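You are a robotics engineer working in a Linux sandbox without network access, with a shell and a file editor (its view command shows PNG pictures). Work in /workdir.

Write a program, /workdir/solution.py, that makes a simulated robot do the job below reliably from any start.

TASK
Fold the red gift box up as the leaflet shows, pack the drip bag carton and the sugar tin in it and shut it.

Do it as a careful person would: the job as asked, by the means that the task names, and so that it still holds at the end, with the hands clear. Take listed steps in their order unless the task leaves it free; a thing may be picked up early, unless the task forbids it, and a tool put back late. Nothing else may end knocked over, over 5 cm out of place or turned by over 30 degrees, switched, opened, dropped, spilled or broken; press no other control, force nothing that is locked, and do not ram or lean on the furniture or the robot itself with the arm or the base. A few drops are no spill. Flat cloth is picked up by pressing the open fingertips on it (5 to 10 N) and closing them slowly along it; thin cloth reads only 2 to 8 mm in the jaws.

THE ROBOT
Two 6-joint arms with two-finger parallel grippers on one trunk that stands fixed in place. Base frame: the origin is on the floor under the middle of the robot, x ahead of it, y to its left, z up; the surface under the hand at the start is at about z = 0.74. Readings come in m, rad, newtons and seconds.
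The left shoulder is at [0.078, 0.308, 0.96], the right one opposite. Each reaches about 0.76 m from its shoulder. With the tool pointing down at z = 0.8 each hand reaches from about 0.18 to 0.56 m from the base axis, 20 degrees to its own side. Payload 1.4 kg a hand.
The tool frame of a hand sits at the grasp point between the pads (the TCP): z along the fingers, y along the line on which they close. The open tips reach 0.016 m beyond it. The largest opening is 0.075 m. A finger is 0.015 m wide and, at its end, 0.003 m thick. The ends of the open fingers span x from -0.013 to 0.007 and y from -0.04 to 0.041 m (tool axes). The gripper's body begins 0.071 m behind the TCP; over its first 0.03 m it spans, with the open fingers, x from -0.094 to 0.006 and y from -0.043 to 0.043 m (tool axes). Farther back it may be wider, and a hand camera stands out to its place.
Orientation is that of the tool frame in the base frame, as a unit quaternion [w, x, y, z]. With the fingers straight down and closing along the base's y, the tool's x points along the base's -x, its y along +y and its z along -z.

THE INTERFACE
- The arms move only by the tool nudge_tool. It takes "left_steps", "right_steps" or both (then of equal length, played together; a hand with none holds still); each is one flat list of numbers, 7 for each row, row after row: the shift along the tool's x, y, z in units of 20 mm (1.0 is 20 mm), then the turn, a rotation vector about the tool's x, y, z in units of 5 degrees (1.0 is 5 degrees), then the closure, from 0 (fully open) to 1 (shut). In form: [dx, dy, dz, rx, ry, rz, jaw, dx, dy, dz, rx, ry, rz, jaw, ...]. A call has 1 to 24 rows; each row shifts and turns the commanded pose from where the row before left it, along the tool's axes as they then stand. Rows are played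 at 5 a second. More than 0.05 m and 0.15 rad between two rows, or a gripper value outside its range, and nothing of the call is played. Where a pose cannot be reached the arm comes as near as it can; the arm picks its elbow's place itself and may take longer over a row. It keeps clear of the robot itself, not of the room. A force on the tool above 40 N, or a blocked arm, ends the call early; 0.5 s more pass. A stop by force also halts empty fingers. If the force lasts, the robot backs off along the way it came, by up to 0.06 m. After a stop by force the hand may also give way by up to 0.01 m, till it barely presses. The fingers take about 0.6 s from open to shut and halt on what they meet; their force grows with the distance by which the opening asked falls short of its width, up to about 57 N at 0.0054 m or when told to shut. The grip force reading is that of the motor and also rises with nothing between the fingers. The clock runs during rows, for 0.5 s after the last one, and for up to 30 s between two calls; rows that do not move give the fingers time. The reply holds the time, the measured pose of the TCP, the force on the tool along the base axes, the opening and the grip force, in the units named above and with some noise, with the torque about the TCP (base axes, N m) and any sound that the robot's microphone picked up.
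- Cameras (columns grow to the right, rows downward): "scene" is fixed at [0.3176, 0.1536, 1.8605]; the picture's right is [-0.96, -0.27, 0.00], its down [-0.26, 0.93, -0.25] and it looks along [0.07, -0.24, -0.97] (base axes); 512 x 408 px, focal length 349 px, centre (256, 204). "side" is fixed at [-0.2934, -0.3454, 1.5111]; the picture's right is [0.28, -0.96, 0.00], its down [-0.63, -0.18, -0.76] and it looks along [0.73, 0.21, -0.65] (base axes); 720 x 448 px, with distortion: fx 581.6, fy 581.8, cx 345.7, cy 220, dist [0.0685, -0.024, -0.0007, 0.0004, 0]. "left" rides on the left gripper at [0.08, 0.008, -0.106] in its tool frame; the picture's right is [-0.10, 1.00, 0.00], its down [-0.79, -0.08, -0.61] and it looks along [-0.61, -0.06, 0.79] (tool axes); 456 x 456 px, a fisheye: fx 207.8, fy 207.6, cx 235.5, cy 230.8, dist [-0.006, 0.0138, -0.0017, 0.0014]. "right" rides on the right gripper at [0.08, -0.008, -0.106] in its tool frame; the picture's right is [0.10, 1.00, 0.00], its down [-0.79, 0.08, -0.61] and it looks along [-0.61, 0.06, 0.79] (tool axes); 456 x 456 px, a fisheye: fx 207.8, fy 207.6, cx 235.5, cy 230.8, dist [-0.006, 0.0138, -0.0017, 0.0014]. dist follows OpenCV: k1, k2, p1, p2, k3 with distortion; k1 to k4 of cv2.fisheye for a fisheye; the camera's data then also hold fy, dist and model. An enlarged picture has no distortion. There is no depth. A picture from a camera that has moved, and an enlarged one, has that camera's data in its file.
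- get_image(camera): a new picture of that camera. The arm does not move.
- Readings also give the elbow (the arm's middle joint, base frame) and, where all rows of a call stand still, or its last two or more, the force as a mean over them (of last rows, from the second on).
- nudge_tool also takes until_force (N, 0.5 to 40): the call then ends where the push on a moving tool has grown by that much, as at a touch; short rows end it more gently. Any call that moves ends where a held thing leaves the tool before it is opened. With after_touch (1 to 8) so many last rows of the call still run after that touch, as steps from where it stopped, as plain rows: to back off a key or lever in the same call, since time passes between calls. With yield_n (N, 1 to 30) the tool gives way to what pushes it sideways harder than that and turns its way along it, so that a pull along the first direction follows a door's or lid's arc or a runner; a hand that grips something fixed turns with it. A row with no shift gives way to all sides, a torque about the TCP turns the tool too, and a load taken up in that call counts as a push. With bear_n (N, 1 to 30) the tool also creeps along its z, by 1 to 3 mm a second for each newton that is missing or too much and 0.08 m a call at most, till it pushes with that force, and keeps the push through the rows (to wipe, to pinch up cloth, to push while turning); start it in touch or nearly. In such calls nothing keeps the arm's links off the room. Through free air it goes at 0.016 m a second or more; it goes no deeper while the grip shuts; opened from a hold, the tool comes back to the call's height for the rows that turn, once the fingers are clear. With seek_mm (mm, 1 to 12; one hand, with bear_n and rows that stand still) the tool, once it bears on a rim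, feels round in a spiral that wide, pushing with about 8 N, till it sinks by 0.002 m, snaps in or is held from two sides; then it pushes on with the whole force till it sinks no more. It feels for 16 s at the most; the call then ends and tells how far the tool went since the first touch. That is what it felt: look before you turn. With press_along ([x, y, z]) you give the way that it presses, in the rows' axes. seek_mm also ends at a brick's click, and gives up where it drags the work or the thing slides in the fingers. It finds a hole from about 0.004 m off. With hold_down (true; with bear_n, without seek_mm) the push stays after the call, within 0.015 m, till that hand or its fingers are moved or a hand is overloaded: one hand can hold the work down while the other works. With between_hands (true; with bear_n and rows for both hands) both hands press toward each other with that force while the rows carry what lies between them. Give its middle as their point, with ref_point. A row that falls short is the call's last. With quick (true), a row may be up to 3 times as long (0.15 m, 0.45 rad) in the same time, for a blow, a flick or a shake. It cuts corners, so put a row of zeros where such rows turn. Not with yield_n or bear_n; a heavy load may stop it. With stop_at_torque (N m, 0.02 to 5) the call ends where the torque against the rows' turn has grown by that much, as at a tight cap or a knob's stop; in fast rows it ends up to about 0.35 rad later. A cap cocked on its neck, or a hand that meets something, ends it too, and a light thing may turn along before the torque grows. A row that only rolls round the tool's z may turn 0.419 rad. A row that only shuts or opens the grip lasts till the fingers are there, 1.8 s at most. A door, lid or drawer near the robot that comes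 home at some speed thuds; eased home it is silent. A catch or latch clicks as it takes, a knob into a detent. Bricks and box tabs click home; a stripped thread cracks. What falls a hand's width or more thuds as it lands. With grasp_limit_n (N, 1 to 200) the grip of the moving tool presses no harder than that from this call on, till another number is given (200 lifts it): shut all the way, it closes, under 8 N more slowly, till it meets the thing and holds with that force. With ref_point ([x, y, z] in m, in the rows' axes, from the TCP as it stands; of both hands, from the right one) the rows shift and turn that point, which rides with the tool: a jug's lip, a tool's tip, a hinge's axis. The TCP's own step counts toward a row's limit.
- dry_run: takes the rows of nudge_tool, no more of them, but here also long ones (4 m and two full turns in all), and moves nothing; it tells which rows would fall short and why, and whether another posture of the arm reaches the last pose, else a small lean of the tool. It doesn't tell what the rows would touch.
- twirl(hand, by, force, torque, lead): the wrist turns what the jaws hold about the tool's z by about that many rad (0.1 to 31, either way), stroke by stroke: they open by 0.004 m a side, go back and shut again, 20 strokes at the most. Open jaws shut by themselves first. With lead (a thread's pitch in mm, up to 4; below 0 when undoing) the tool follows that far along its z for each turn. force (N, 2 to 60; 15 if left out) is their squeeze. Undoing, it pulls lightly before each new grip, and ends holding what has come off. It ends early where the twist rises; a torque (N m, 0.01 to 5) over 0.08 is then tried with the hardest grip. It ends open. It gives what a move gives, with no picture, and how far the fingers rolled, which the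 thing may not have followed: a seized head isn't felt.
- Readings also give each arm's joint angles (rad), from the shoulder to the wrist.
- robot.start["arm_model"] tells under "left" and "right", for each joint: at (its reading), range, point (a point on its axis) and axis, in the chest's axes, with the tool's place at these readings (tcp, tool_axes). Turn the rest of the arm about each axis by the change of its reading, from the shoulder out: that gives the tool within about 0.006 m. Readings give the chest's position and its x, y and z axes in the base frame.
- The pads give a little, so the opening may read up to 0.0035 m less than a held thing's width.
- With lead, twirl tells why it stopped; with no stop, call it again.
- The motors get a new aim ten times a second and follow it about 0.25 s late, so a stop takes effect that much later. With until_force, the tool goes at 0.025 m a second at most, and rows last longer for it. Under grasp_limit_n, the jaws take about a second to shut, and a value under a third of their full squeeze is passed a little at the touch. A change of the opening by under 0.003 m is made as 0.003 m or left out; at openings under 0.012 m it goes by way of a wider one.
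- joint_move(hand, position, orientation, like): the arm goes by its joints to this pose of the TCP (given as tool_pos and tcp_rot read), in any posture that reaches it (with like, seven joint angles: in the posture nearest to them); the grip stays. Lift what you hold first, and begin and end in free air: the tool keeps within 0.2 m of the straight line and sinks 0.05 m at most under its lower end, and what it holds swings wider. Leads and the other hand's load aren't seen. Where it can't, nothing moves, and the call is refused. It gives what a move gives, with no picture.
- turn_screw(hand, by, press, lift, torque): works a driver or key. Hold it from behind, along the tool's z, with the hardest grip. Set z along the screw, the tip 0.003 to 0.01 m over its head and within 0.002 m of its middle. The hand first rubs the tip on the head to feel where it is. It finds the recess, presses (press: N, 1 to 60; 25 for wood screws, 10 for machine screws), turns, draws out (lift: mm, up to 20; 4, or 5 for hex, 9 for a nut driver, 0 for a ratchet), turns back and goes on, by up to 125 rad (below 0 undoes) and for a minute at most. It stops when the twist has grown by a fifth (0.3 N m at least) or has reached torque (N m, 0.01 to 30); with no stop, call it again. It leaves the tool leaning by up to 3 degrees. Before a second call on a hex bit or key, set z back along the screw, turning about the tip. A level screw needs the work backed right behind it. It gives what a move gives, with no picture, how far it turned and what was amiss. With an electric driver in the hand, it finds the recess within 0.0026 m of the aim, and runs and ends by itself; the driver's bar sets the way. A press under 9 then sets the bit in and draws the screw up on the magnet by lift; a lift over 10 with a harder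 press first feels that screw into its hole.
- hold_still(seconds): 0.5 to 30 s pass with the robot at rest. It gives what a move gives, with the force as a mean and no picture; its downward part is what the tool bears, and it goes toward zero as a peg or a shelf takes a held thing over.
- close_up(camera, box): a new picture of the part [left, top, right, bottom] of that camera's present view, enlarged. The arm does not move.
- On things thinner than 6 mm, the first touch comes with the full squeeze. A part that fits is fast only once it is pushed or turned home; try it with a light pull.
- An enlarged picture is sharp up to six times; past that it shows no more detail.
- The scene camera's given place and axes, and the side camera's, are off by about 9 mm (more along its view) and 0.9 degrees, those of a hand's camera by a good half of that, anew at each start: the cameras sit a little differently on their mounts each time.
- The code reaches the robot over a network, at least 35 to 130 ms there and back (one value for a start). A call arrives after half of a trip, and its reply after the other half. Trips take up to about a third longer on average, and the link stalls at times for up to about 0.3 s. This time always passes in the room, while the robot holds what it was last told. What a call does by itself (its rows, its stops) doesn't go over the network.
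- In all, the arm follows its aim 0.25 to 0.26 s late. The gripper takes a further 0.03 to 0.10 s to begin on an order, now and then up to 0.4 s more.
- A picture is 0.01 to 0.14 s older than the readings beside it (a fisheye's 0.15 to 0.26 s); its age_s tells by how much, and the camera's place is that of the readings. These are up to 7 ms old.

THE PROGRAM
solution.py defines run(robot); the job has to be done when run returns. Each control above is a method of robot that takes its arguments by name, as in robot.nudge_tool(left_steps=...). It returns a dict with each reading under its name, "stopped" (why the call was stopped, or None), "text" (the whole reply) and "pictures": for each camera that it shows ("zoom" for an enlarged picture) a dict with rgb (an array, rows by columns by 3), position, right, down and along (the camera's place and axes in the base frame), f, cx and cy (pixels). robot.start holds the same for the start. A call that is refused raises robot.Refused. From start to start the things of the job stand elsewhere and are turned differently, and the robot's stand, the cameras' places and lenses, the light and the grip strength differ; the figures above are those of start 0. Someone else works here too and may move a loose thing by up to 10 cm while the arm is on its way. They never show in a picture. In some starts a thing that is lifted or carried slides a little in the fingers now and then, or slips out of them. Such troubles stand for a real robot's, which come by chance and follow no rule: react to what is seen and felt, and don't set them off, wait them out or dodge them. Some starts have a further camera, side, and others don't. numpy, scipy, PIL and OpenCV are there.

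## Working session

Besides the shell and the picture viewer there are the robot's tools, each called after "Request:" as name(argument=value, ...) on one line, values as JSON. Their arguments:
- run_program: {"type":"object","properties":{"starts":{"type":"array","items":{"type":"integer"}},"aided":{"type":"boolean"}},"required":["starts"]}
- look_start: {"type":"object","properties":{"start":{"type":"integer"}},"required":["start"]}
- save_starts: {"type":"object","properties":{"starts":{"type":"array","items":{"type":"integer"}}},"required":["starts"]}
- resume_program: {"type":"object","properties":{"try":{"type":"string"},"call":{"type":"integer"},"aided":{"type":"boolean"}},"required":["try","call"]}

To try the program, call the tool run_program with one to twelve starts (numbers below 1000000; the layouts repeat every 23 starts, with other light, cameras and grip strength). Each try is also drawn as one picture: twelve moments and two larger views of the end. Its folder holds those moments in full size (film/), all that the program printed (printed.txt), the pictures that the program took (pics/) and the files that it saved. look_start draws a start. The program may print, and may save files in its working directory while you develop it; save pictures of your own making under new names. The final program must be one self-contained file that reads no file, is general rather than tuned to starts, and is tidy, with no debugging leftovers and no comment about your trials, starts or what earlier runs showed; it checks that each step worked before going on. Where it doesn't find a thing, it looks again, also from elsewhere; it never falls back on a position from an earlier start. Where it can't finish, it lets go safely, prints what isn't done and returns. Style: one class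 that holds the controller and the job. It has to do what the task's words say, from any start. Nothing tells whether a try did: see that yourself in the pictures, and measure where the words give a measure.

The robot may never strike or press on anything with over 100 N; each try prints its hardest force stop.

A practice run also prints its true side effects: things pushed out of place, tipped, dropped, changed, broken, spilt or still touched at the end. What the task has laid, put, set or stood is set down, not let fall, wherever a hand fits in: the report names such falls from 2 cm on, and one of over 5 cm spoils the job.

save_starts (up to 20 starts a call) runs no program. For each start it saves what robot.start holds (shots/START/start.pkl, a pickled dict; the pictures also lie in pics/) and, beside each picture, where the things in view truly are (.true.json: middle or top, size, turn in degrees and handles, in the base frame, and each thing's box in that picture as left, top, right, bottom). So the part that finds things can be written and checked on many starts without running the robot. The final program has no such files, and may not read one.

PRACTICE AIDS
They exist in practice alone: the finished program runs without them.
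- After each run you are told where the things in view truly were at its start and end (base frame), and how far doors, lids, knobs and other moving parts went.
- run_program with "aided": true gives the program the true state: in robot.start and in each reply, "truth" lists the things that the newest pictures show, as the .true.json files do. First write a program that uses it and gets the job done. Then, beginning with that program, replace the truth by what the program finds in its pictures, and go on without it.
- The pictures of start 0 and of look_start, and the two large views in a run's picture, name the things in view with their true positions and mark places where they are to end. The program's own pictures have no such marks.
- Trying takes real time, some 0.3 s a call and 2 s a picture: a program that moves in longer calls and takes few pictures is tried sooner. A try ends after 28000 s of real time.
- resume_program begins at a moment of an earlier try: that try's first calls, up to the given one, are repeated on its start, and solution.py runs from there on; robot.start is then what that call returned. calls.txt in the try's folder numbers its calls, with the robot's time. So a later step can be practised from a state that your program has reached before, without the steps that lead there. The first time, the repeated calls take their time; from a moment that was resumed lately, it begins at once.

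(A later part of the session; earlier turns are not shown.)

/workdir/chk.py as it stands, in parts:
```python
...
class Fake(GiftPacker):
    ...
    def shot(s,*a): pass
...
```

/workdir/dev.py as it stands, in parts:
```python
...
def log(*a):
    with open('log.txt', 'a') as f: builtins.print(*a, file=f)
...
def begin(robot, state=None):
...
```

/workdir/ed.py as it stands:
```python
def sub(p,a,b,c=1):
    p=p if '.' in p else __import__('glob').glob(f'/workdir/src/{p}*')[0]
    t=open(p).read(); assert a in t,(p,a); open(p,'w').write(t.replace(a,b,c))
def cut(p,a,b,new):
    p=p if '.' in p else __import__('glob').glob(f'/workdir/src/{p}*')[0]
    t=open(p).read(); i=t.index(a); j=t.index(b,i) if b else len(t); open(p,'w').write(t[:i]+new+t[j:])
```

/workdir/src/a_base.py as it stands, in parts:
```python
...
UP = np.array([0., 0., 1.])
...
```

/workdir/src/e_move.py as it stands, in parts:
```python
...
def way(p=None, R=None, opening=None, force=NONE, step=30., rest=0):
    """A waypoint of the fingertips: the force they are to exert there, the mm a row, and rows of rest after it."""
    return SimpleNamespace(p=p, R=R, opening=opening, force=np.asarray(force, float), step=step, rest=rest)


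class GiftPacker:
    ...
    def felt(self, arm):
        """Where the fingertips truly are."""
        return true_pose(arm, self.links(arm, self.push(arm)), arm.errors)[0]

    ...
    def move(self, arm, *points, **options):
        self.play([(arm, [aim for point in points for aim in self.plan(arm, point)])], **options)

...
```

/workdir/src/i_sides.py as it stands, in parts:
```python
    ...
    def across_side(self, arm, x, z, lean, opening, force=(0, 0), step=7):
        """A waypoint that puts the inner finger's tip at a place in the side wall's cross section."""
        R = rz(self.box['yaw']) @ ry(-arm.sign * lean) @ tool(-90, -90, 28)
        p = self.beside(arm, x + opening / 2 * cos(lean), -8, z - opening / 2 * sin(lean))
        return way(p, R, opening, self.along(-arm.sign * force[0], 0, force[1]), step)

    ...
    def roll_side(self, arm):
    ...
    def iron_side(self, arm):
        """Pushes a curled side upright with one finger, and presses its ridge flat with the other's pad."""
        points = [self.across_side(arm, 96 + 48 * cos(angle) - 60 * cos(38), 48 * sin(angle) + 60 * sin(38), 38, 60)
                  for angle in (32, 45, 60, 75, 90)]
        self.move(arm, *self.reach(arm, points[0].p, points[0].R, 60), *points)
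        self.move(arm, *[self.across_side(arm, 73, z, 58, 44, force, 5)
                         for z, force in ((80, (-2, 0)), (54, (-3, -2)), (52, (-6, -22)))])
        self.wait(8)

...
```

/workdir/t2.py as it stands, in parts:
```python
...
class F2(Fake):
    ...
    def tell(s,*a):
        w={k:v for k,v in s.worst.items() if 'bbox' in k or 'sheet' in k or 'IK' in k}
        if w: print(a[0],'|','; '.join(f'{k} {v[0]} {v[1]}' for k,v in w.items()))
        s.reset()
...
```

```bash
cd /workdir && python - <<'E'
from ed import *
sub('i_','(52, (-6, -22)))])','(52, (-7, -29)))])')
E
cat > main6.tmp <<'E'
def main(robot):
    s=begin(robot,'097_start156/c558'); arm=s.left
    s.roll_side(arm)
    home=s.right.p.copy(); R=s.right.R.copy()
    for name,dz,f in (('4N',0,4),('lifted',12,0),('12N',0,12)):
        n=[]
        for i in range(22):
            try:
                if i==0 or n and n[-1][0]==i-1: s.move(s.right,way(home+dz*UP,R,force=-f*UP,step=10))
                k=0; s.move(arm, s.across_side(arm, 66, 11, 0, 31, (0, -3), 4), way(rest=2))
                k=1; before=s.felt(s.right); s.move(arm, *[s.across_side(arm, x, 11, lean, gap, step=4) for x, lean, gap in ((74, 0, 22), (82, 0, 14), (90, -3, 0))], way(rest=5), grasp_limit_n=200)
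            except Setback as e:
                n.append((i,k,str(e)[11:28]))
                if len(n)==1: log((s.felt(s.right)-before).round(), s.reading['right_wrist_force'], s.reading['left_wrist_force'],s.reading['text'][:0]); s.shot()
        s.tell(name,n)
E
./mk - < main6.tmp
```

```text
(no output)
```

Request:
resume_program(try="097_start156", call=558, aided=true)

```text
start 156: the program ran to its end; ended at 1735 s after 154 calls; force stops 4, the hardest at 40 N; side effects: gift box is still touched; gift box left side is still touched; gift box left inner is still touched; picture: runs/100_start156/film.png
truly, at the start (base frame, m): red gift box middle [0.377, 0.013, 0.744], turned -37.0 degrees; drip bag carton middle [0.378, 0.374, 0.752], turned 43.0 degrees; red gift box inside top [0.379, 0.017, 0.746], turned -37.0 degrees; sugar tin middle [0.557, -0.22, 0.752], turned 47.0 degrees; red gift box left lid wing middle [0.395, 0.208, 0.744], turned to 0.0 degrees (shut 90.0, open 0.0); red gift box right front ear middle [0.417, -0.121, 0.744], turned to -0.0 degrees (shut 90.0, open 0.0); red gift box left back ear middle [0.337, 0.148, 0.744], turned to 0.0 degrees (shut 90.0, open 0.0); red gift box left inner wall middle [0.228, 0.128, 0.744], turned to 0.0 degrees (shut 90.0, open 0.0)
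truly, at the end (base frame, m): red gift box middle [0.41, 0.003, 0.745], turned -92.0 degrees; drip bag carton middle [0.378, 0.46, 0.752], turned 42.0 degrees; red gift box inside top [0.414, 0.003, 0.747], turned -92.0 degrees; sugar tin middle [0.519, -0.357, 0.752], turned 37.0 degrees; red gift box left front ear middle [0.382, 0.094, 0.775], turned to 89.9 degrees (shut 90.0, open 0.0); red gift box left outer wall middle [0.413, 0.096, 0.775], turned to 90.4 degrees (shut 90.0, open 0.0); red gift box left inner wall middle [0.413, 0.089, 0.778], turned to 111.1 degrees (shut 90.0, open 0.0); red gift box right inner wall middle [0.407, -0.084, 0.774], turned to 87.1 degrees (shut 90.0, open 0.0); red gift box left wall top middle [0.413, 0.092, 0.806], turned to 69.0 degrees (shut 90.0, open 0.0); red gift box right outer wall middle [0.407, -0.091, 0.774], turned to 89.5 degrees (shut 90.0, open 0.0); red gift box right front ear middle [0.376, -0.086, 0.773], turned to 89.4 degrees (shut 90.0, open 0.0); red gift box right wall top middle [0.407, -0.088, 0.803], turned to 92.2 degrees (shut 90.0, open 0.0); red gift box left back ear middle [0.444, 0.092, 0.775], turned to 89.9 degrees (shut 90.0, open 0.0); red gift box front wall middle [0.355, 0.005, 0.774], turned to 87.6 degrees (shut 90.0, open 0.0); red gift box back wall middle [0.465, 0.001, 0.775], turned to 88.2 degrees (shut 90.0, open 0.0); red gift box lid middle [0.498, -0.001, 0.845], turned to -36.3 degrees (shut 90.0, open 0.0)
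truly, parts that move: red gift box left lid wing turns from 90 (shut) to 0 (open) degrees: 0 at the start, 0 to 0.5 on the way, 0.3 at the end; red gift box right front ear turns from 90 (shut) to 0 (open) degrees: -0 at the start, -0 to 89.5 on the way, 89.4 at the end; red gift box left back ear turns from 90 (shut) to 0 (open) degrees: 0 at the start, 0 to 89.9 on the way, 89.9 at the end; red gift box left inner wall turns from 90 (shut) to 0 (open) degrees: 0 at the start, 0 to 111.8 on the way, 111.1 at the end; red gift box left wall top turns from 90 (shut) to 0 (open) degrees: 34.9 at the start, 34.9 to 86.3 on the way, 69 at the end; red gift box right lid wing turns from 90 (shut) to 0 (open) degrees: 0.1 at the start, 0.1 to 0.1 on the way, 0.1 at the end; red gift box left outer wall turns from 90 (shut) to 0 (open) degrees: 51.8 at the start, 51.8 to 90.4 on the way, 90.4 at the end; red gift box right wall top turns from 90 (shut) to 0 (open) degrees: 92.8 at the start, 92.2 to 92.8 on the way, 92.2 at the end
```

```bash
cd /workdir && ./L | cut -c1-260 | head -14
```

```text
[565] dwell dbox [1 0 0 0 0] back=89 front=89 LI=64 LT=86
[567] dwell dbox [0 0 0 0 0] LI=95 LT=64
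[613] 4N [] dbox [-1 11 1 0 1] front=88 LI=112 LO=90 LT=69
[658] lifted [] dbox [4 8 3 -1 2] back=88 LI=108 LT=72
 STOPPED 660 stopped in row 2 (right hand): the force on the tool passed its limit at 40 N (the readings are from after the stop); the commanded pose is now the measured one
[-4. -2. -9.] [0.1, -0.6, 1.0] [0.2, 1.0, -0.2] 
 STOPPED 671 stopped in row 2 (right hand): the force on the tool passed its limit at 40 N (the readings are from after the stop); the commanded pose is now the measured one
 STOPPED 681 stopped in row 2 (right hand): the force on the tool passed its limit at 40 N (the readings are from after the stop); the commanded pose is now the measured one
 STOPPED 705 stopped in row 2 (right hand): the force on the tool passed its limit at 40 N (the readings are from after the stop); the commanded pose is now the measured one
[712] 12N [(0, 0, 'row 2 (right hand'), (4, 0, 'row 2 (right hand'), (8, 0, 'row 2 (right hand'), (19, 0, 'row 2 (right hand')] dbox [-2 12 1 -1 0] LI=111 LT=69
```

```bash
cd /workdir && wc -l src/*.py && cat mk
```

```text
   78 src/a_base.py
   81 src/b_arm.py
  117 src/c_box.py
  344 src/d_see.py
  251 src/e_move.py
  145 src/f_look.py
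   57 src/g_drag.py
  165 src/h_walls.py
  172 src/i_sides.py
  130 src/j_pack.py
  103 src/k_lid.py
  128 src/l_job.py
 1771 total
#!/bin/bash
# ./mk -> final solution; ./mk - <<E (dev main) -> dev solution
cd /workdir
if [ -z "$1" ]; then cat src/*.py > solution.py; else cat src/*.py dev.py > solution.py; cat "$1" >> solution.py; fi
python -m py_compile solution.py
```

```bash
cd /workdir && cat src/a_base.py src/b_arm.py src/c_box.py
```

```text
"""Folds a roll-end gift box from its flat blank, packs two things in it and shuts it.

Lengths are in mm, forces in N and angles in degrees; only joint angles are in rad.
The box frame lies in the middle of the box's floor: X to its right, Y toward the lid, Z up.
"""
import re
from types import SimpleNamespace

import cv2
import numpy as np
from scipy.optimize import least_squares
from scipy.spatial.transform import Rotation

UP = np.array([0., 0., 1.])
NONE = np.zeros(3)


# ---------------------------------------------------------------- geometry

def rot(vector):
    return cv2.Rodrigues(np.asarray(vector, float))[0]


def rotvec(matrix):
    return cv2.Rodrigues(matrix)[0].ravel()


def rx(degrees):
    return rot([np.radians(degrees), 0, 0])


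def ry(degrees):
    return rot([0, np.radians(degrees), 0])


def rz(degrees):
    return rot([0, 0, np.radians(degrees)])


def cos(degrees):
    return np.cos(np.radians(degrees))


def sin(degrees):
    return np.sin(np.radians(degrees))


def wrap(degrees, period=360):
    return (degrees + period / 2) % period - period / 2


def azimuth(vector):
    return np.degrees(np.arctan2(vector[1], vector[0]))


def norm(vector):
    return np.linalg.norm(vector, axis=-1)


def unit(vector):
    return vector / (norm(vector)[..., None] + 1e-12)


def dot(a, b):
    return (a * b).sum(-1)


def cross(a, b):
    return a[..., [1, 2, 0]] * b[..., [2, 0, 1]] - a[..., [2, 0, 1]] * b[..., [1, 2, 0]]


def from_axes(*axes):
    return Rotation.from_matrix(np.array(axes).T).as_matrix()


def tool(camera, toward=0., lean=0.):
    """Fingers down, with the hand's camera at one azimuth and the hand leaning toward another."""
    return rz(toward) @ ry(lean) @ rz(camera + 180 - toward) @ np.diag([-1., 1., -1.])


# ---------------------------------------------------------------- arms

TIP = np.array([0., 0., 16.])
WIDE = 75.
HAND_BULK = [((95, 0, -132), 30), ((0, 0, -190), 50)]            # balls around the camera and the wrist
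MOUNT_FRONT = 170                                                # x of the plate that bears the arms
STRETCHED = .36                                                  # rad of the elbow, just short of straight
JOINTS = [0, 1, 3, 4, 5, 6]
STIFFNESS = np.array([80e3, 80e3, 80e3, 10e3, 10e3, 10e3])      # N mm per rad
FRICTION = np.array([.004, .007, .007, .006, .005, .005])        # rad by which a joint trails
FLEX = np.radians([.04, .04, .04, .2, .2, .2]) / 1000            # rad per N mm, past the motor
PLAY = np.radians(.12)
LINK_WEIGHTS = np.array([14.7, 9.8, 4.4, 3.9, 7.4])
# Spread of what is calibrated: joint zeros, tilt and shift of the stand, turn and shift of the camera.
ERROR_SPREAD = np.r_[np.radians([.7, 1, 1, 2, 2, 2, .5, 1.5]), 5, 4, 3, np.radians([.5, .5, .5]), 6, 6, 6]


def chain(arm, q):
    """The fingertips' pose and the joints' places and axes, by the maker's model."""
    R, t = np.eye(3), NONE
    points, axes = np.zeros((6, 3)), np.zeros((6, 3))
    for i in range(6):
        points[i], axes[i] = R @ arm.points[i] + t, R @ arm.axes[i]
        R = R @ rot(arm.axes[i] * (q[i] - arm.zero[i]))
        t = points[i] - R @ arm.points[i]
    return R @ arm.tip + t, R @ arm.turn, points, axes


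def solve(arm, p, R, q=None):
    """Link angles that bring the fingertips to a pose, and by how much they miss it.

    At a joint's limit the hand gives up its lean rather than its place.
    """
    tilt = rot([*arm.errors[6:8], 0])
    p, R = arm.points[0] + tilt.T @ (p - arm.points[0] - arm.errors[8:11]), tilt.T @ R
    low, high = arm.low + arm.errors[:6] + .03, arm.high + arm.errors[:6] - .03
    low[2] = STRETCHED
    if q is None:
        q = np.array([np.radians(azimuth(p - arm.points[0])) * arm.axes[0, 2], .7, 1.3, 1.1, 1.57, 0.])
        _, now, _, axes = chain(arm, q)
        q[5] = np.clip(rotvec(R @ now.T) @ axes[5], low[5], high[5])
    for _ in range(30):
        at, now, points, axes = chain(arm, q)
        miss = np.r_[p - at, 200 * rotvec(R @ now.T)]
        J = np.r_[cross(axes, at - points).T, 200 * axes.T]
        step = np.linalg.solve(J.T @ J + 10 * np.eye(6), J.T @ miss)
        free = np.where(step > 0, q < high, q > low)
        if not free.all():
            J, weights = J * free, np.repeat([1, .03], 3)
            step = np.linalg.solve((J.T * weights) @ J + 10 * np.eye(6), J.T @ (weights * miss))
        q = np.clip(q + step * min(1, .4 / (abs(step).max() + 1e-9)), low, high)
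        if norm(step) < 2e-4:
            break
    return q, norm(miss)


def levers(arm, q):
    p, _, points, axes = chain(arm, q)
    return cross(axes, p - points)


def slack(arm, q, lag, force=NONE):
    """How far the links stand off their motors, by weight, play and the fingertips' push."""
    p, R, points, axes = chain(arm, q)
    centres = np.array([points[1:3].mean(0), points[2:4].mean(0), points[4], points[5], p + R @ [-30, 0, -116]])
    torque = np.triu(cross(centres[None] - points[:, None], axes[:, None])[..., 2], -1) @ LINK_WEIGHTS
    torque -= cross(axes, p - points) @ force
    return FLEX * torque + PLAY * np.tanh(torque / 100 - 1.5 * lag / FRICTION * (np.arange(6) == 0))


def true_pose(arm, q, errors):
    p, R = chain(arm, q + errors[:6])[:2]
    tilt = rot([*errors[6:8], 0])
    return arm.points[0] + errors[8:11] + tilt @ (p - arm.points[0]), tilt @ R


def camera_pose(arm, q, errors):
    p, R = true_pose(arm, q, errors)
    return p + R @ (arm.camera[0] + errors[14:17]), R @ rot(errors[11:14]) @ arm.camera[1]


# ---------------------------------------------------------------- the box

def lay_out_blank():
    """For each panel: its parent, the point of its crease nearest the middle, and its outline."""
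    def mirrored(half):
        return half + [(-x, y) for x, y in half[::-1]]

    ear = [(90, 57.2), (136, 57.2), (140, 61.2), (140, 95), (115, 109), (90, 111)]
    wing = [(82.3, 116), (90, 117), (99, 121), (107, 127), (115, 135), (124, 147), (131.8, 160), (131.8, 193.5),
            (82.3, 211)]
    panels = {
        'floor': (None, (0, 0), mirrored([(93.2, -54), (93.2, 54)])),
        'front': ('floor', (0, -54), mirrored([(90.4, -54), (90.4, -112.6), (11, -112.6), (9, -106), (3.5, -102)])),
        'back': ('floor', (0, 54), mirrored([(90.4, 54), (90.4, 113)])),
        'lid': ('back', (0, 113), mirrored([(82.4, 113), (82.4, 217.7)])),
        'tuck': ('lid', (0, 217.7), mirrored([(77.3, 217.7), (77.3, 248), (75.7, 256.3), (71, 263.3), (64, 268),
                                              (56, 269.6)]))}
    for sign, side in ((-1, 'left'), (1, 'right')):
        for name, parent, crease, outline in (
                ('front ear', 'front', 90, [(x, -y) for x, y in ear]),
                ('back ear', 'back', 90, ear),
                ('wing', 'lid', 82.3, wing),
                ('outer', 'floor', 93.2, [(93.2, -55), (152.6, -55.2), (152.6, 55.2), (93.2, 55)]),
                ('top', f'{side} outer', 152.3, [(152.3, -51.2), (159, -51), (159, 51), (152.3, 51.2)]),
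                ('inner', f'{side} top', 159, [(159, -51), (216.2, -48.2), (216.2, 48.2), (159, 51)])):
            panels[f'{side} {name}'] = (parent, (sign * crease, 0), [(sign * x, y) for x, y in outline])
    return {name: make_panel(*panel) for name, panel in panels.items()}


def make_panel(parent, crease, outline):
    crease, outline = np.array([*crease, 0.]), np.array(outline, np.float32)
    return SimpleNamespace(parent=parent, crease=crease, out=unit(crease), outline=outline,
                           length=(outline @ unit(crease)[:2]).max() - norm(crease))


def sample_outline(outline, spacing=4):
    """Points along a polygon and the outward normal at each."""
    points, normals = [], []
    sense = np.sign(cv2.contourArea(outline, True))
    for a, b in zip(outline, np.roll(outline, -1, 0)):
        count = max(1, int(norm(b - a) / spacing))
        for i in range(count):
            points.append([*(a + (b - a) * (i + .5) / count), 0])
            normals.append(sense * unit(np.array([b[1] - a[1], a[0] - b[0], 0.])))
    return np.array(points), np.array(normals)


def carries(upper, name):
    return name is not None and (name == upper or carries(upper, PANELS[name].parent))


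def chart_blank():
    """A map of the flat blank with the number of the panel at each mm, or -1."""
    chart = np.full((600, 600), -1, np.int32)
    for i, panel in enumerate(PANELS.values()):
        cv2.fillPoly(chart, [np.round(panel.outline + 300).astype(np.int32)], i)
    return chart


def panel_at(points):
    x, y = np.moveaxis(np.clip(points[..., :2] + 300.5, 0, 599).astype(int), -1, 0)
    return CHART[y, x]


HALF = 1.5      # half the card's thickness
PANELS = lay_out_blank()
RIMS = {name: sample_outline(panel.outline) for name, panel in PANELS.items()}
OWNER = np.concatenate([[i] * len(RIMS[name][0]) for i, name in enumerate(PANELS)])
CARRIED = {upper: np.array([carries(upper, name) for name in PANELS])[OWNER] for upper in PANELS}
CHART = chart_blank()
SWINGS = dict(front=(0, 115), back=(0, 115), lid=(-60, 100), tuck=(-21, 125), ear=(-60, 125), wing=(-21, 125),
              outer=(0, 95), top=(0, 100), inner=(0, 112))
AJAR = dict(lid=66, tuck=106)       # a lid that has sprung up again with its flap inside
JOINED = np.array([[a == PANELS[b].parent or b == PANELS[a].parent for a in PANELS] + [False] for b in PANELS])
BEYOND = np.concatenate([panel_at(points + 2.5 * outward) for points, outward in RIMS.values()])
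CREASED = JOINED[OWNER, BEYOND]

# The things to pack are known by a mark on their tops: the carton's green stripe, and all of the tin's blue lid.
CARTON = SimpleNamespace(name='drip bag carton', squeeze=7, mark=(100, 18), mark_offset=18.5,
                         tint=np.array([-1, 1.3, -.3]), tint_range=(.03, .25))
TIN = SimpleNamespace(name='sugar tin', squeeze=12, mark=(91, 55), mark_offset=0,
                      tint=np.array([-.7, -.3, 1]), tint_range=(-.08, .2))
THING_OUTLINE, THING_HEIGHT = (100, 55), 18
PACKING_LEANS = range(-10, 36, 5)


def is_shut(box):
    return box['back'] + box['lid'] > 176


def frames(box):
    """For each panel, the turn and shift that take it from the flat blank to where it is."""
    placed = {'floor': (rz(box['yaw']), np.array([box['x'], box['y'], box['z']]))}
    for name, panel in list(PANELS.items())[1:]:
        R, t = placed[panel.parent]
        folded = R @ rot(cross(panel.out, UP) * np.radians(box[name]))
        placed[name] = folded, t + (R - folded) @ panel.crease
    return placed


def rims(placed):
    """Points along the edges of all panels, with the outward and the face normal at each."""
    parts = [(RIMS[name][0] @ R.T + t, RIMS[name][1] @ R.T, np.tile(R[:, 2], (len(RIMS[name][0]), 1)))
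             for name, (R, t) in placed.items()]
    return [np.concatenate(part) for part in zip(*parts)]


def motion(placed, key, points, index):
    """How these rim points move for a unit change in one figure of the box."""
    if key in ('x', 'y', 'z'):
        return np.tile(np.eye(3)['xyz'.index(key)], (len(points), 1))
    if key == 'yaw':
        return np.radians(cross(UP, points - placed['floor'][1]))
    (R, t), panel = placed[key], PANELS[key]
    return np.radians(cross(R @ cross(panel.out, UP), points - R @ panel.crease - t)) * CARRIED[key][index, None]
```

```bash
cd /workdir && cat src/d_see.py
```

```text
# ---------------------------------------------------------------- pictures

def redness(colours):
    return (colours[..., 0] - colours[..., 1]) / (colours[..., 0] + 10)


def is_warm(colours):
    return colours[..., 0] - colours[..., 2] > .2 * colours[..., 0] + 8


def card_limit(image):
    """The redness that parts the card from the table. Where it is overexposed, the card is known by its hue."""
    warm = image[is_warm(image)]
    (r, g, b), red = warm.T, redness(warm)
    card = (red > .41) | ((r > 235) & (r - g > np.maximum(60, 2 * (g - b))))
    return (np.median(np.r_[red[card], [.6] * 200]) + np.median(np.r_[red[~card], [.1] * 200])) / 2


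def make_view(picture):
    image = cv2.GaussianBlur(np.asarray(picture['rgb'], np.float32), (0, 0), .7)
    return SimpleNamespace(
        image=image, limit=card_limit(image), p=np.array(picture['position']) * 1000,
        R=from_axes(picture['right'], picture['down'], picture['along']),
        focus=np.array([picture['f'], picture.get('fy', picture['f'])]),
        centre=np.array([picture['cx'], picture['cy']]) - .5,
        fisheye=np.r_[np.array(picture['dist'])[::-1], 1] if picture.get('model') == 'fisheye' else None)


def through_lens(view, local):
    if view.fisheye is None:
        return local[..., :2] / np.maximum(local[..., 2:], 1) * view.focus + view.centre
    radius = norm(local[..., :2]) + 1e-9
    angle = np.arctan2(radius, local[..., 2])
    scale = angle * np.polyval(view.fisheye, angle ** 2) / radius
    return local[..., :2] * scale[..., None] * view.focus + view.centre


def project(view, points):
    return through_lens(view, (points - view.p) @ view.R)


def pick(image, pixels):
    pixels = np.clip(pixels, -9, 9999).astype(np.float32)
    return cv2.remap(image, pixels[..., 0], pixels[..., 1], cv2.INTER_LINEAR)


def silhouette(view, points, faces):
    mask = np.zeros(view.image.shape[:2], np.uint8)
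    for side in (-HALF, 0, HALF):
        pixels = np.round(np.clip(project(view, points + side * faces), -999, 1999) * 8).astype(np.int32)
        for outline in np.split(pixels, np.nonzero(np.diff(OWNER))[0] + 1):
            cv2.fillPoly(mask, [outline], 1, shift=3)
    return mask


def find_outline(view, placed, reach):
    """Where the card's outline lies in a view, within so many pixels of where the model has it.

    Gives the rim points found, how many pixels each lies farther out, and the pixels for each mm moved.
    """
    points, outward, faces = rims(placed)
    mask = silhouette(view, points, faces)
    _, normals, gains = edge_motion(view, points, outward, faces)
    points = points + HALF * np.sign(dot(gains, faces))[:, None] * faces
    pixels = project(view, points)
    index = np.nonzero(~pick(mask, pixels[:, None] + normals[:, None] * np.arange(2, 6)[:, None]).any(1))[0]
    if not len(index):
        return index, points[index], np.zeros(0), gains[index]

    steps = np.arange(-reach - 4, reach + 4.1, .5)
    colours = pick(view.image, pixels[index, None] + normals[index, None] * steps[:, None])
    red = redness(colours)
    ground = (red < view.limit) & (is_warm(colours) | (colours[..., 0] > 120))
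    mean = np.full((1, 8), 1 / 8, np.float32)
    within = cv2.filter2D(np.clip((red - view.limit) / .08, -1, 1).astype(np.float32), -1, mean, anchor=(7, 0))
    beyond = cv2.filter2D(ground.astype(np.float32) * 2 - 1, -1, mean, anchor=(0, 0))
    best = (within + beyond - .4 * abs(steps) / (reach + 1))[:, 8:-8].argmax(1) + 8
    rows = np.arange(len(index))
    across = colours[rows[:, None], best[:, None] + np.arange(-7, 8)]
    across = across - across[:, -2:].mean(1, keepdims=True)
    card = across[:, :2].mean(1, keepdims=True)
    share = np.clip(dot(across, card) / (dot(card, card) + 1e-6), 0, 1)
    good = (within[rows, best] > .5) & (beyond[rows, best] > .5)
    index = index[good]
    return index, points[index], (steps[best] + (share.sum(1) - 7.5) / 2)[good], gains[index]


def seen_edges(view, placed):
    """The rim points at which a face of the card ends in a view: their numbers, places, pixels, the outward
    direction in the picture, and the pixels along that for each mm moved."""
    points, outward, faces = rims(placed)
    turns, shifts = map(np.array, zip(*placed.values()))
    eyes = (view.p - shifts)[:, None] @ turns
    facing = np.sign(eyes[:, 0, 2])
    points = points + HALF * facing[OWNER, None] * faces + CREASED[:, None] * outward
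    ends = ~CREASED | (facing[OWNER] < facing[BEYOND])
    index = np.nonzero(ends & (abs(dot(unit(view.p - points), faces)) > .06))[0]
    local = (points[index] - shifts[:, None]) @ turns
    share = local[..., 2:] / (local[..., 2:] - eyes[..., 2:])
    hidden = (share[..., 0] > 0) & (panel_at(local + share * (eyes - local)) == np.arange(len(turns))[:, None])
    index = index[~hidden.any(0)]
    return index, points[index], *edge_motion(view, points[index], outward[index], faces[index])


def edge_motion(view, points, outward, faces):
    pixels = project(view, points)
    slopes = np.stack([project(view, points + step) - pixels for step in np.eye(3) / 10], -1) * 10
    normals = unit(dot(slopes, cross(outward, faces)[:, None]))[:, ::-1] * [1, -1]
    normals *= np.sign(dot(dot(slopes, outward[:, None]), normals))[:, None]
    return pixels, normals, (slopes * normals[..., None]).sum(1)


def edge_strength(view, pixels, normals, steps):
    """From 0 to 1, how plainly red card ends at these steps along the normals; and the change of colour there."""
    inner, outer = [pick(view.image, pixels[:, None] + normals[:, None] * (steps + off)[:, None])
                    for off in (-1.3, 1.3)]
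    contrast = (redness(inner) - redness(outer)) / .2 + norm(inner - outer) / (norm(inner + outer) + 40) / .2
    return np.clip((redness(inner) - view.limit) / .08 + 1, 0, 1) * np.tanh(contrast.clip(0)), norm(inner - outer)


def find_edges(view, placed, reach):
    """Like find_outline, for all the edges of a partly folded box."""
    index, points, pixels, normals, gains = seen_edges(view, placed)
    steps, rows = np.arange(-reach - 1.5, reach + 1.6, .5), np.arange(len(index))
    strength, change = edge_strength(view, pixels, normals, steps)
    peaks = (change >= np.roll(change, 1, 1)) & (change >= np.roll(change, -1, 1))
    best = (strength * peaks - .3 * abs(steps) / (reach + 1))[:, 3:-3].argmax(1) + 3
    before, peak, after = [change[rows, best + off] for off in (-1, 0, 1)]
    good = peaks[rows, best] & (strength[rows, best] > .45)
    misses = steps[best] + (after - before) / (2 * peak - before - after + 1e-6) / 4
    return index[good], points[good], misses[good], gains[good]


def shadow(view, placed, scale):
    """The box's silhouette in a picture that is smaller by this factor."""
    mask = np.zeros(np.array(view.image.shape[:2]) // scale, np.float32)
    for name, (R, t) in placed.items():
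        pixels = (project(view, PANELS[name].outline @ R[:, :2].T + t) + .5) / scale - .5
        cv2.fillPoly(mask, [np.round(np.clip(pixels, -999, 1999) * 8).astype(np.int32)], 1, shift=3)
    return mask


def evidence_of_card(view, scale):
    red = np.clip((redness(view.image) - view.limit) / .05, -1, 1).astype(np.float32)
    return cv2.resize(red, (red.shape[1] // scale, red.shape[0] // scale), interpolation=cv2.INTER_AREA)


def edge_support(view, placed):
    """How plainly, from 0 to 1, each edge point that should show in a view does so."""
    _, _, pixels, normals, _ = seen_edges(view, placed)
    return edge_strength(view, pixels, normals, np.array([-1.5, 0, 1.5]))[0].max(1)


def likeness(box, views):
    """How well the edges and the silhouette of the box agree with the views."""
    placed = frames(box)
    return sum((edge_support(view, placed) - .45).sum() + (shadow(view, placed, 3) * view.evidence).sum() / 10
               for view in views)


def scan_angle(box, name, views):
    """The angle of one crease at which the box looks most like the views."""
    return max([box[name], *np.arange(*SWINGS[name.split()[-1]], 3.)],
               key=lambda angle: likeness({**box, name: angle}, views) - min(abs(angle - box[name]) / 4, 6))


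def scan_pose(box, view, most):
    """The box, shifted and turned by up to so much, so that it covers the red of a view from above best."""
    evidence, options = np.pad(evidence_of_card(view, 3), 60, constant_values=-.3), []
    for turn in range(-most, most + 1, 2):
        mask = shadow(view, frames({**box, 'yaw': box['yaw'] + turn}), 3)
        _, score, _, shift = cv2.minMaxLoc(cv2.matchTemplate(evidence, mask, cv2.TM_CCORR))
        options.append((score - abs(turn) / 2, turn, shift))
    _, turn, shift = max(options)
    pixel = project(view, np.array([box['x'], box['y'], box['z']])) + 3 * (np.array(shift) - 60)
    ray = view.R @ [*(pixel - view.centre) / view.focus, 1]
    x, y, _ = view.p + ray * (box['z'] - view.p[2]) / ray[2]
    return {**box, 'x': x, 'y': y, 'yaw': box['yaw'] + turn}


def mismatch(box, view):
    """The area, in square cm, over which the box's silhouette and the red of a view plainly differ."""
    red = cv2.morphologyEx((evidence_of_card(view, 1) > 0).astype(np.uint8), cv2.MORPH_CLOSE, np.ones((7, 7)))
    mask, patches = shadow(view, frames(box), 1), cv2.findContours(red, cv2.RETR_EXTERNAL, cv2.CHAIN_APPROX_SIMPLE)[0]
    red = cv2.drawContours(0 * red, sorted(patches, key=cv2.contourArea)[-1:], -1, 1, -1)
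    odd = cv2.morphologyEx((red != mask).astype(np.uint8), cv2.MORPH_OPEN, np.ones((5, 5)))
    return odd.sum() * ((view.p[2] - box['z']) / view.focus[0] / 10) ** 2


def fit_box(box, spread, views, reaches=(12, 8, 5, 3, 2), find=find_outline):
    """Fits the figures named in spread, and the cameras within their own spread, to the card's outline.

    Gives the box and the doubt left in each figure. The views are corrected in place.
    """
    box, keys = dict(box), list(spread)
    prior = np.concatenate([[spread[key] for key in keys]] + [view.spread for view in views]) ** -2.
    total = np.zeros(len(prior))
    for reach in reaches:
        placed, rows, misses = frames(box), [], []
        for n, view in enumerate(views):
            index, points, miss, gains = find(view, placed, reach)
            row = np.zeros((len(index), len(prior)))
            for i, key in enumerate(keys):
                row[:, i] = dot(gains, motion(placed, key, points, index))
            row[:, len(keys) + 6 * n:][:, :6] = -np.c_[gains, cross(points - view.p, gains)]
            view.support = (abs(miss) < 1).sum()
            rows.append(row)
            misses.append(miss)
        J, miss = np.concatenate(rows), np.concatenate(misses)
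        step = np.zeros(len(prior))
        for scale in np.geomspace(reach, reach / 4, 5):
            weights = 1 / (1 + ((miss - J @ step) / scale) ** 2) ** 2 / (1 + 2 * scale) ** 2
            information = (J.T * weights) @ J + np.diag(prior)
            step = np.linalg.solve(information, J.T @ (weights * miss) - prior * total)
        total += step
        for key, change in zip(keys, step):
            box[key] += change
        for view, change in zip(views, step[len(keys):].reshape(-1, 6)):
            view.p, view.R = view.p + change[:3], rot(change[3:]) @ view.R
    return box, np.linalg.inv(information)


def fit_folded(box, views, loose, free):
    """Fits the pose of the box and its free creases. The loose ones may be far from where they are expected."""
    def refine(box, views, spread, *reaches):
        return fit_box(box, spread, views, reaches, find_edges)[0]

    views = [SimpleNamespace(**vars(view), evidence=evidence_of_card(view, 3)) for view in views]
    pose = dict(x=6, y=6, yaw=3)
    box = refine(scan_pose(box, views[0], 20), views[:1], pose, 8, 5, 3)
    refine(box, views[1:], {}, 8, 5, 3)
    for _ in range(2):
        for name in loose:
            box[name] = scan_angle(box, name, views)
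        box = refine(box, views, {**pose, **dict.fromkeys(free, 4), **dict.fromkeys(loose, 10)}, 10, 6, 4, 3, 2)
    return likeness(box, views), box


def camera_spread(shift, turn):
    return np.repeat([shift, np.radians(turn)], 3)


def grid_around(p, half, cell):
    """Points of a level square."""
    x, y = np.meshgrid(*[np.arange(-half, half + 1., cell)] * 2)
    return np.stack([x, y, 0 * x], -1) + p


def table_grid(z):
    return grid_around([400, 0, z], 680, 4)[:, 70:-30]


def stamp(grid, *outlines):
    """A mask of polygons on a level grid."""
    mask, cell = np.zeros(grid.shape[:2], np.float32), norm(grid[0, 1] - grid[0, 0])
    for outline in outlines:
        cv2.fillPoly(mask, [np.round((outline - grid[0, 0, :2]) / cell * 8).astype(np.int32)], 1, shift=3)
    return mask


def laid(outline, x, y, yaw):
    return outline @ rz(yaw)[:2, :2].T + [x, y]


def oblong(length, width):
    return np.array([(-1, -1), (1, -1), (1, 1), (-1, 1)]) * [length / 2, width / 2]


def search_blank(view, z):
    """The place and turn of the flat blank that fit a view best, and how well, from 0 to 1."""
    grid = table_grid(z)
    colours = pick(view.image, project(view, grid))
    evidence = np.where(redness(colours) > view.limit, 1, -1. * is_warm(colours)).astype(np.float32)
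    best = (0, 0, 0, 0)
    for yaw in range(-180, 180, 3):
        shape = stamp(grid_around(NONE, 320, 4), *[laid(panel.outline, 0, 0, yaw) for panel in PANELS.values()])
        kernel = 2 * shape - cv2.dilate(shape, np.ones((9, 9)))
        _, score, _, (i, j) = cv2.minMaxLoc(cv2.filter2D(evidence, -1, kernel, borderType=cv2.BORDER_CONSTANT))
        best = max(best, (score / abs(kernel).sum(), *grid[j, i, :2], yaw))
    return best


def search_thing(view, thing, grid, step, where=True):
    """How well, from 0 to 1, a thing's coloured mark shows on a level grid, and the thing's place and turn."""
    colours = pick(view.image, project(view, grid)) + 10
    tint = np.clip(colours @ thing.tint / colours.sum(-1), *thing.tint_range).astype(np.float32)
    around, best = grid_around(NONE, 72, norm(grid[0, 1] - grid[0, 0])), (0, 0, 0, 0)
    for yaw in range(0, 180, step):
        mark, area = [stamp(around, laid(oblong(*np.add(thing.mark, rim)), 0, 0, yaw)) for rim in (0, 24)]
        kernel = mark - area * mark.sum() / area.sum()
        mean, square = [cv2.filter2D(tint ** power, -1, area / area.sum()) for power in (1, 2)]
        spread = np.sqrt((square - mean ** 2 + (np.ptp(thing.tint_range) / 12) ** 2) * area.sum() * (kernel ** 2).sum())
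        _, score, _, (i, j) = cv2.minMaxLoc(cv2.filter2D(tint, -1, kernel) / spread * where)
        best = max(best, (score, j, i, yaw))
    score, j, i, yaw = best

    def lettering(side):
        face = (grid_around(NONE, 44, 1)[30:-30] + [0, 26 * side, 0]) @ rz(yaw).T + grid[j, i]
        shade = pick(view.image[..., 1], project(view, face))
        strokes = cv2.morphologyEx(shade, cv2.MORPH_BLACKHAT, np.ones((13, 13)))
        return np.percentile(strokes, 75) * np.percentile(abs(np.diff(shade)), 75)

    return score, grid[j, i] + rz(yaw) @ [0, max(-1, 1, key=lettering) * thing.mark_offset, 0], yaw


def find_table(view, z):
    """Masks on the table's grid: where its bare top is seen, and all that lies between."""
    colours = pick(view.image, project(view, table_grid(z)))
    warmth = np.clip((colours[..., 0] - colours[..., 2]) / (colours[..., 0] + 10) * 600, 0, 255).astype(np.uint8)
    bare = (colours[..., 0] > 0) & (redness(colours) < view.limit)
    top = (bare & (warmth > cv2.threshold(warmth[bare], 0, 1, cv2.THRESH_OTSU)[0])).astype(np.uint8)
    top = cv2.morphologyEx(cv2.medianBlur(top, 5), cv2.MORPH_OPEN, np.ones((9, 9)))
    patches = cv2.findContours(top, cv2.RETR_EXTERNAL, cv2.CHAIN_APPROX_SIMPLE)[0]
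    large = [patch for patch in patches if cv2.contourArea(patch) > max(map(cv2.contourArea, patches)) / 5]
    whole = cv2.fillConvexPoly(np.zeros_like(top), cv2.convexHull(np.concatenate(large)), 1)
    return top & whole, whole


def finger_ends(opening):
    return np.array([[5.8, side * (opening / 2 + 1.7), -1.5] for side in (-1, 1)])


def find_finger_ends(view, camera, opening):
    """The pixels at which the two open fingers end, in an enlarged picture of the hand's own camera."""
    warmth = view.image[..., 0] - view.image[..., 2]
    dark = (warmth < np.maximum(.5 * cv2.dilate(warmth, np.ones((31, 31))), 15)).astype(np.float32)
    found = []
    for side, end in zip((-1, 1), finger_ends(opening)):
        corners = end + [[0, 0, 0], [0, 4 * side, -20], [0, -1.7 * side, -20], [-25, -1.7 * side, -20]]
        pixels = through_lens(view, (corners - camera[0]) @ camera[1])
        shape = np.zeros((61, 61), np.float32)
        cv2.fillConvexPoly(shape, cv2.convexHull((pixels - pixels[0] + 30).astype(np.int32)), 1)
        score = cv2.filter2D(dark, -1, shape / shape.sum() - (1 - shape) / (1 - shape).sum() * 2)
        rows, columns = np.indices(score.shape)
        score[np.hypot(columns - pixels[0, 0], rows - pixels[0, 1]) > .17 * view.focus[0]] = -1
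        _, best, _, (u, v) = cv2.minMaxLoc(score)
        near = (dark > 0) & (abs(columns - u) < 12) & (abs(rows - v) < 15)
        if best < .45 or not near.any():
            return None
        top = rows[near].min()
        found.append([columns[near & (rows < top + 4)].mean(), top - .5])
    return np.array(found)
```

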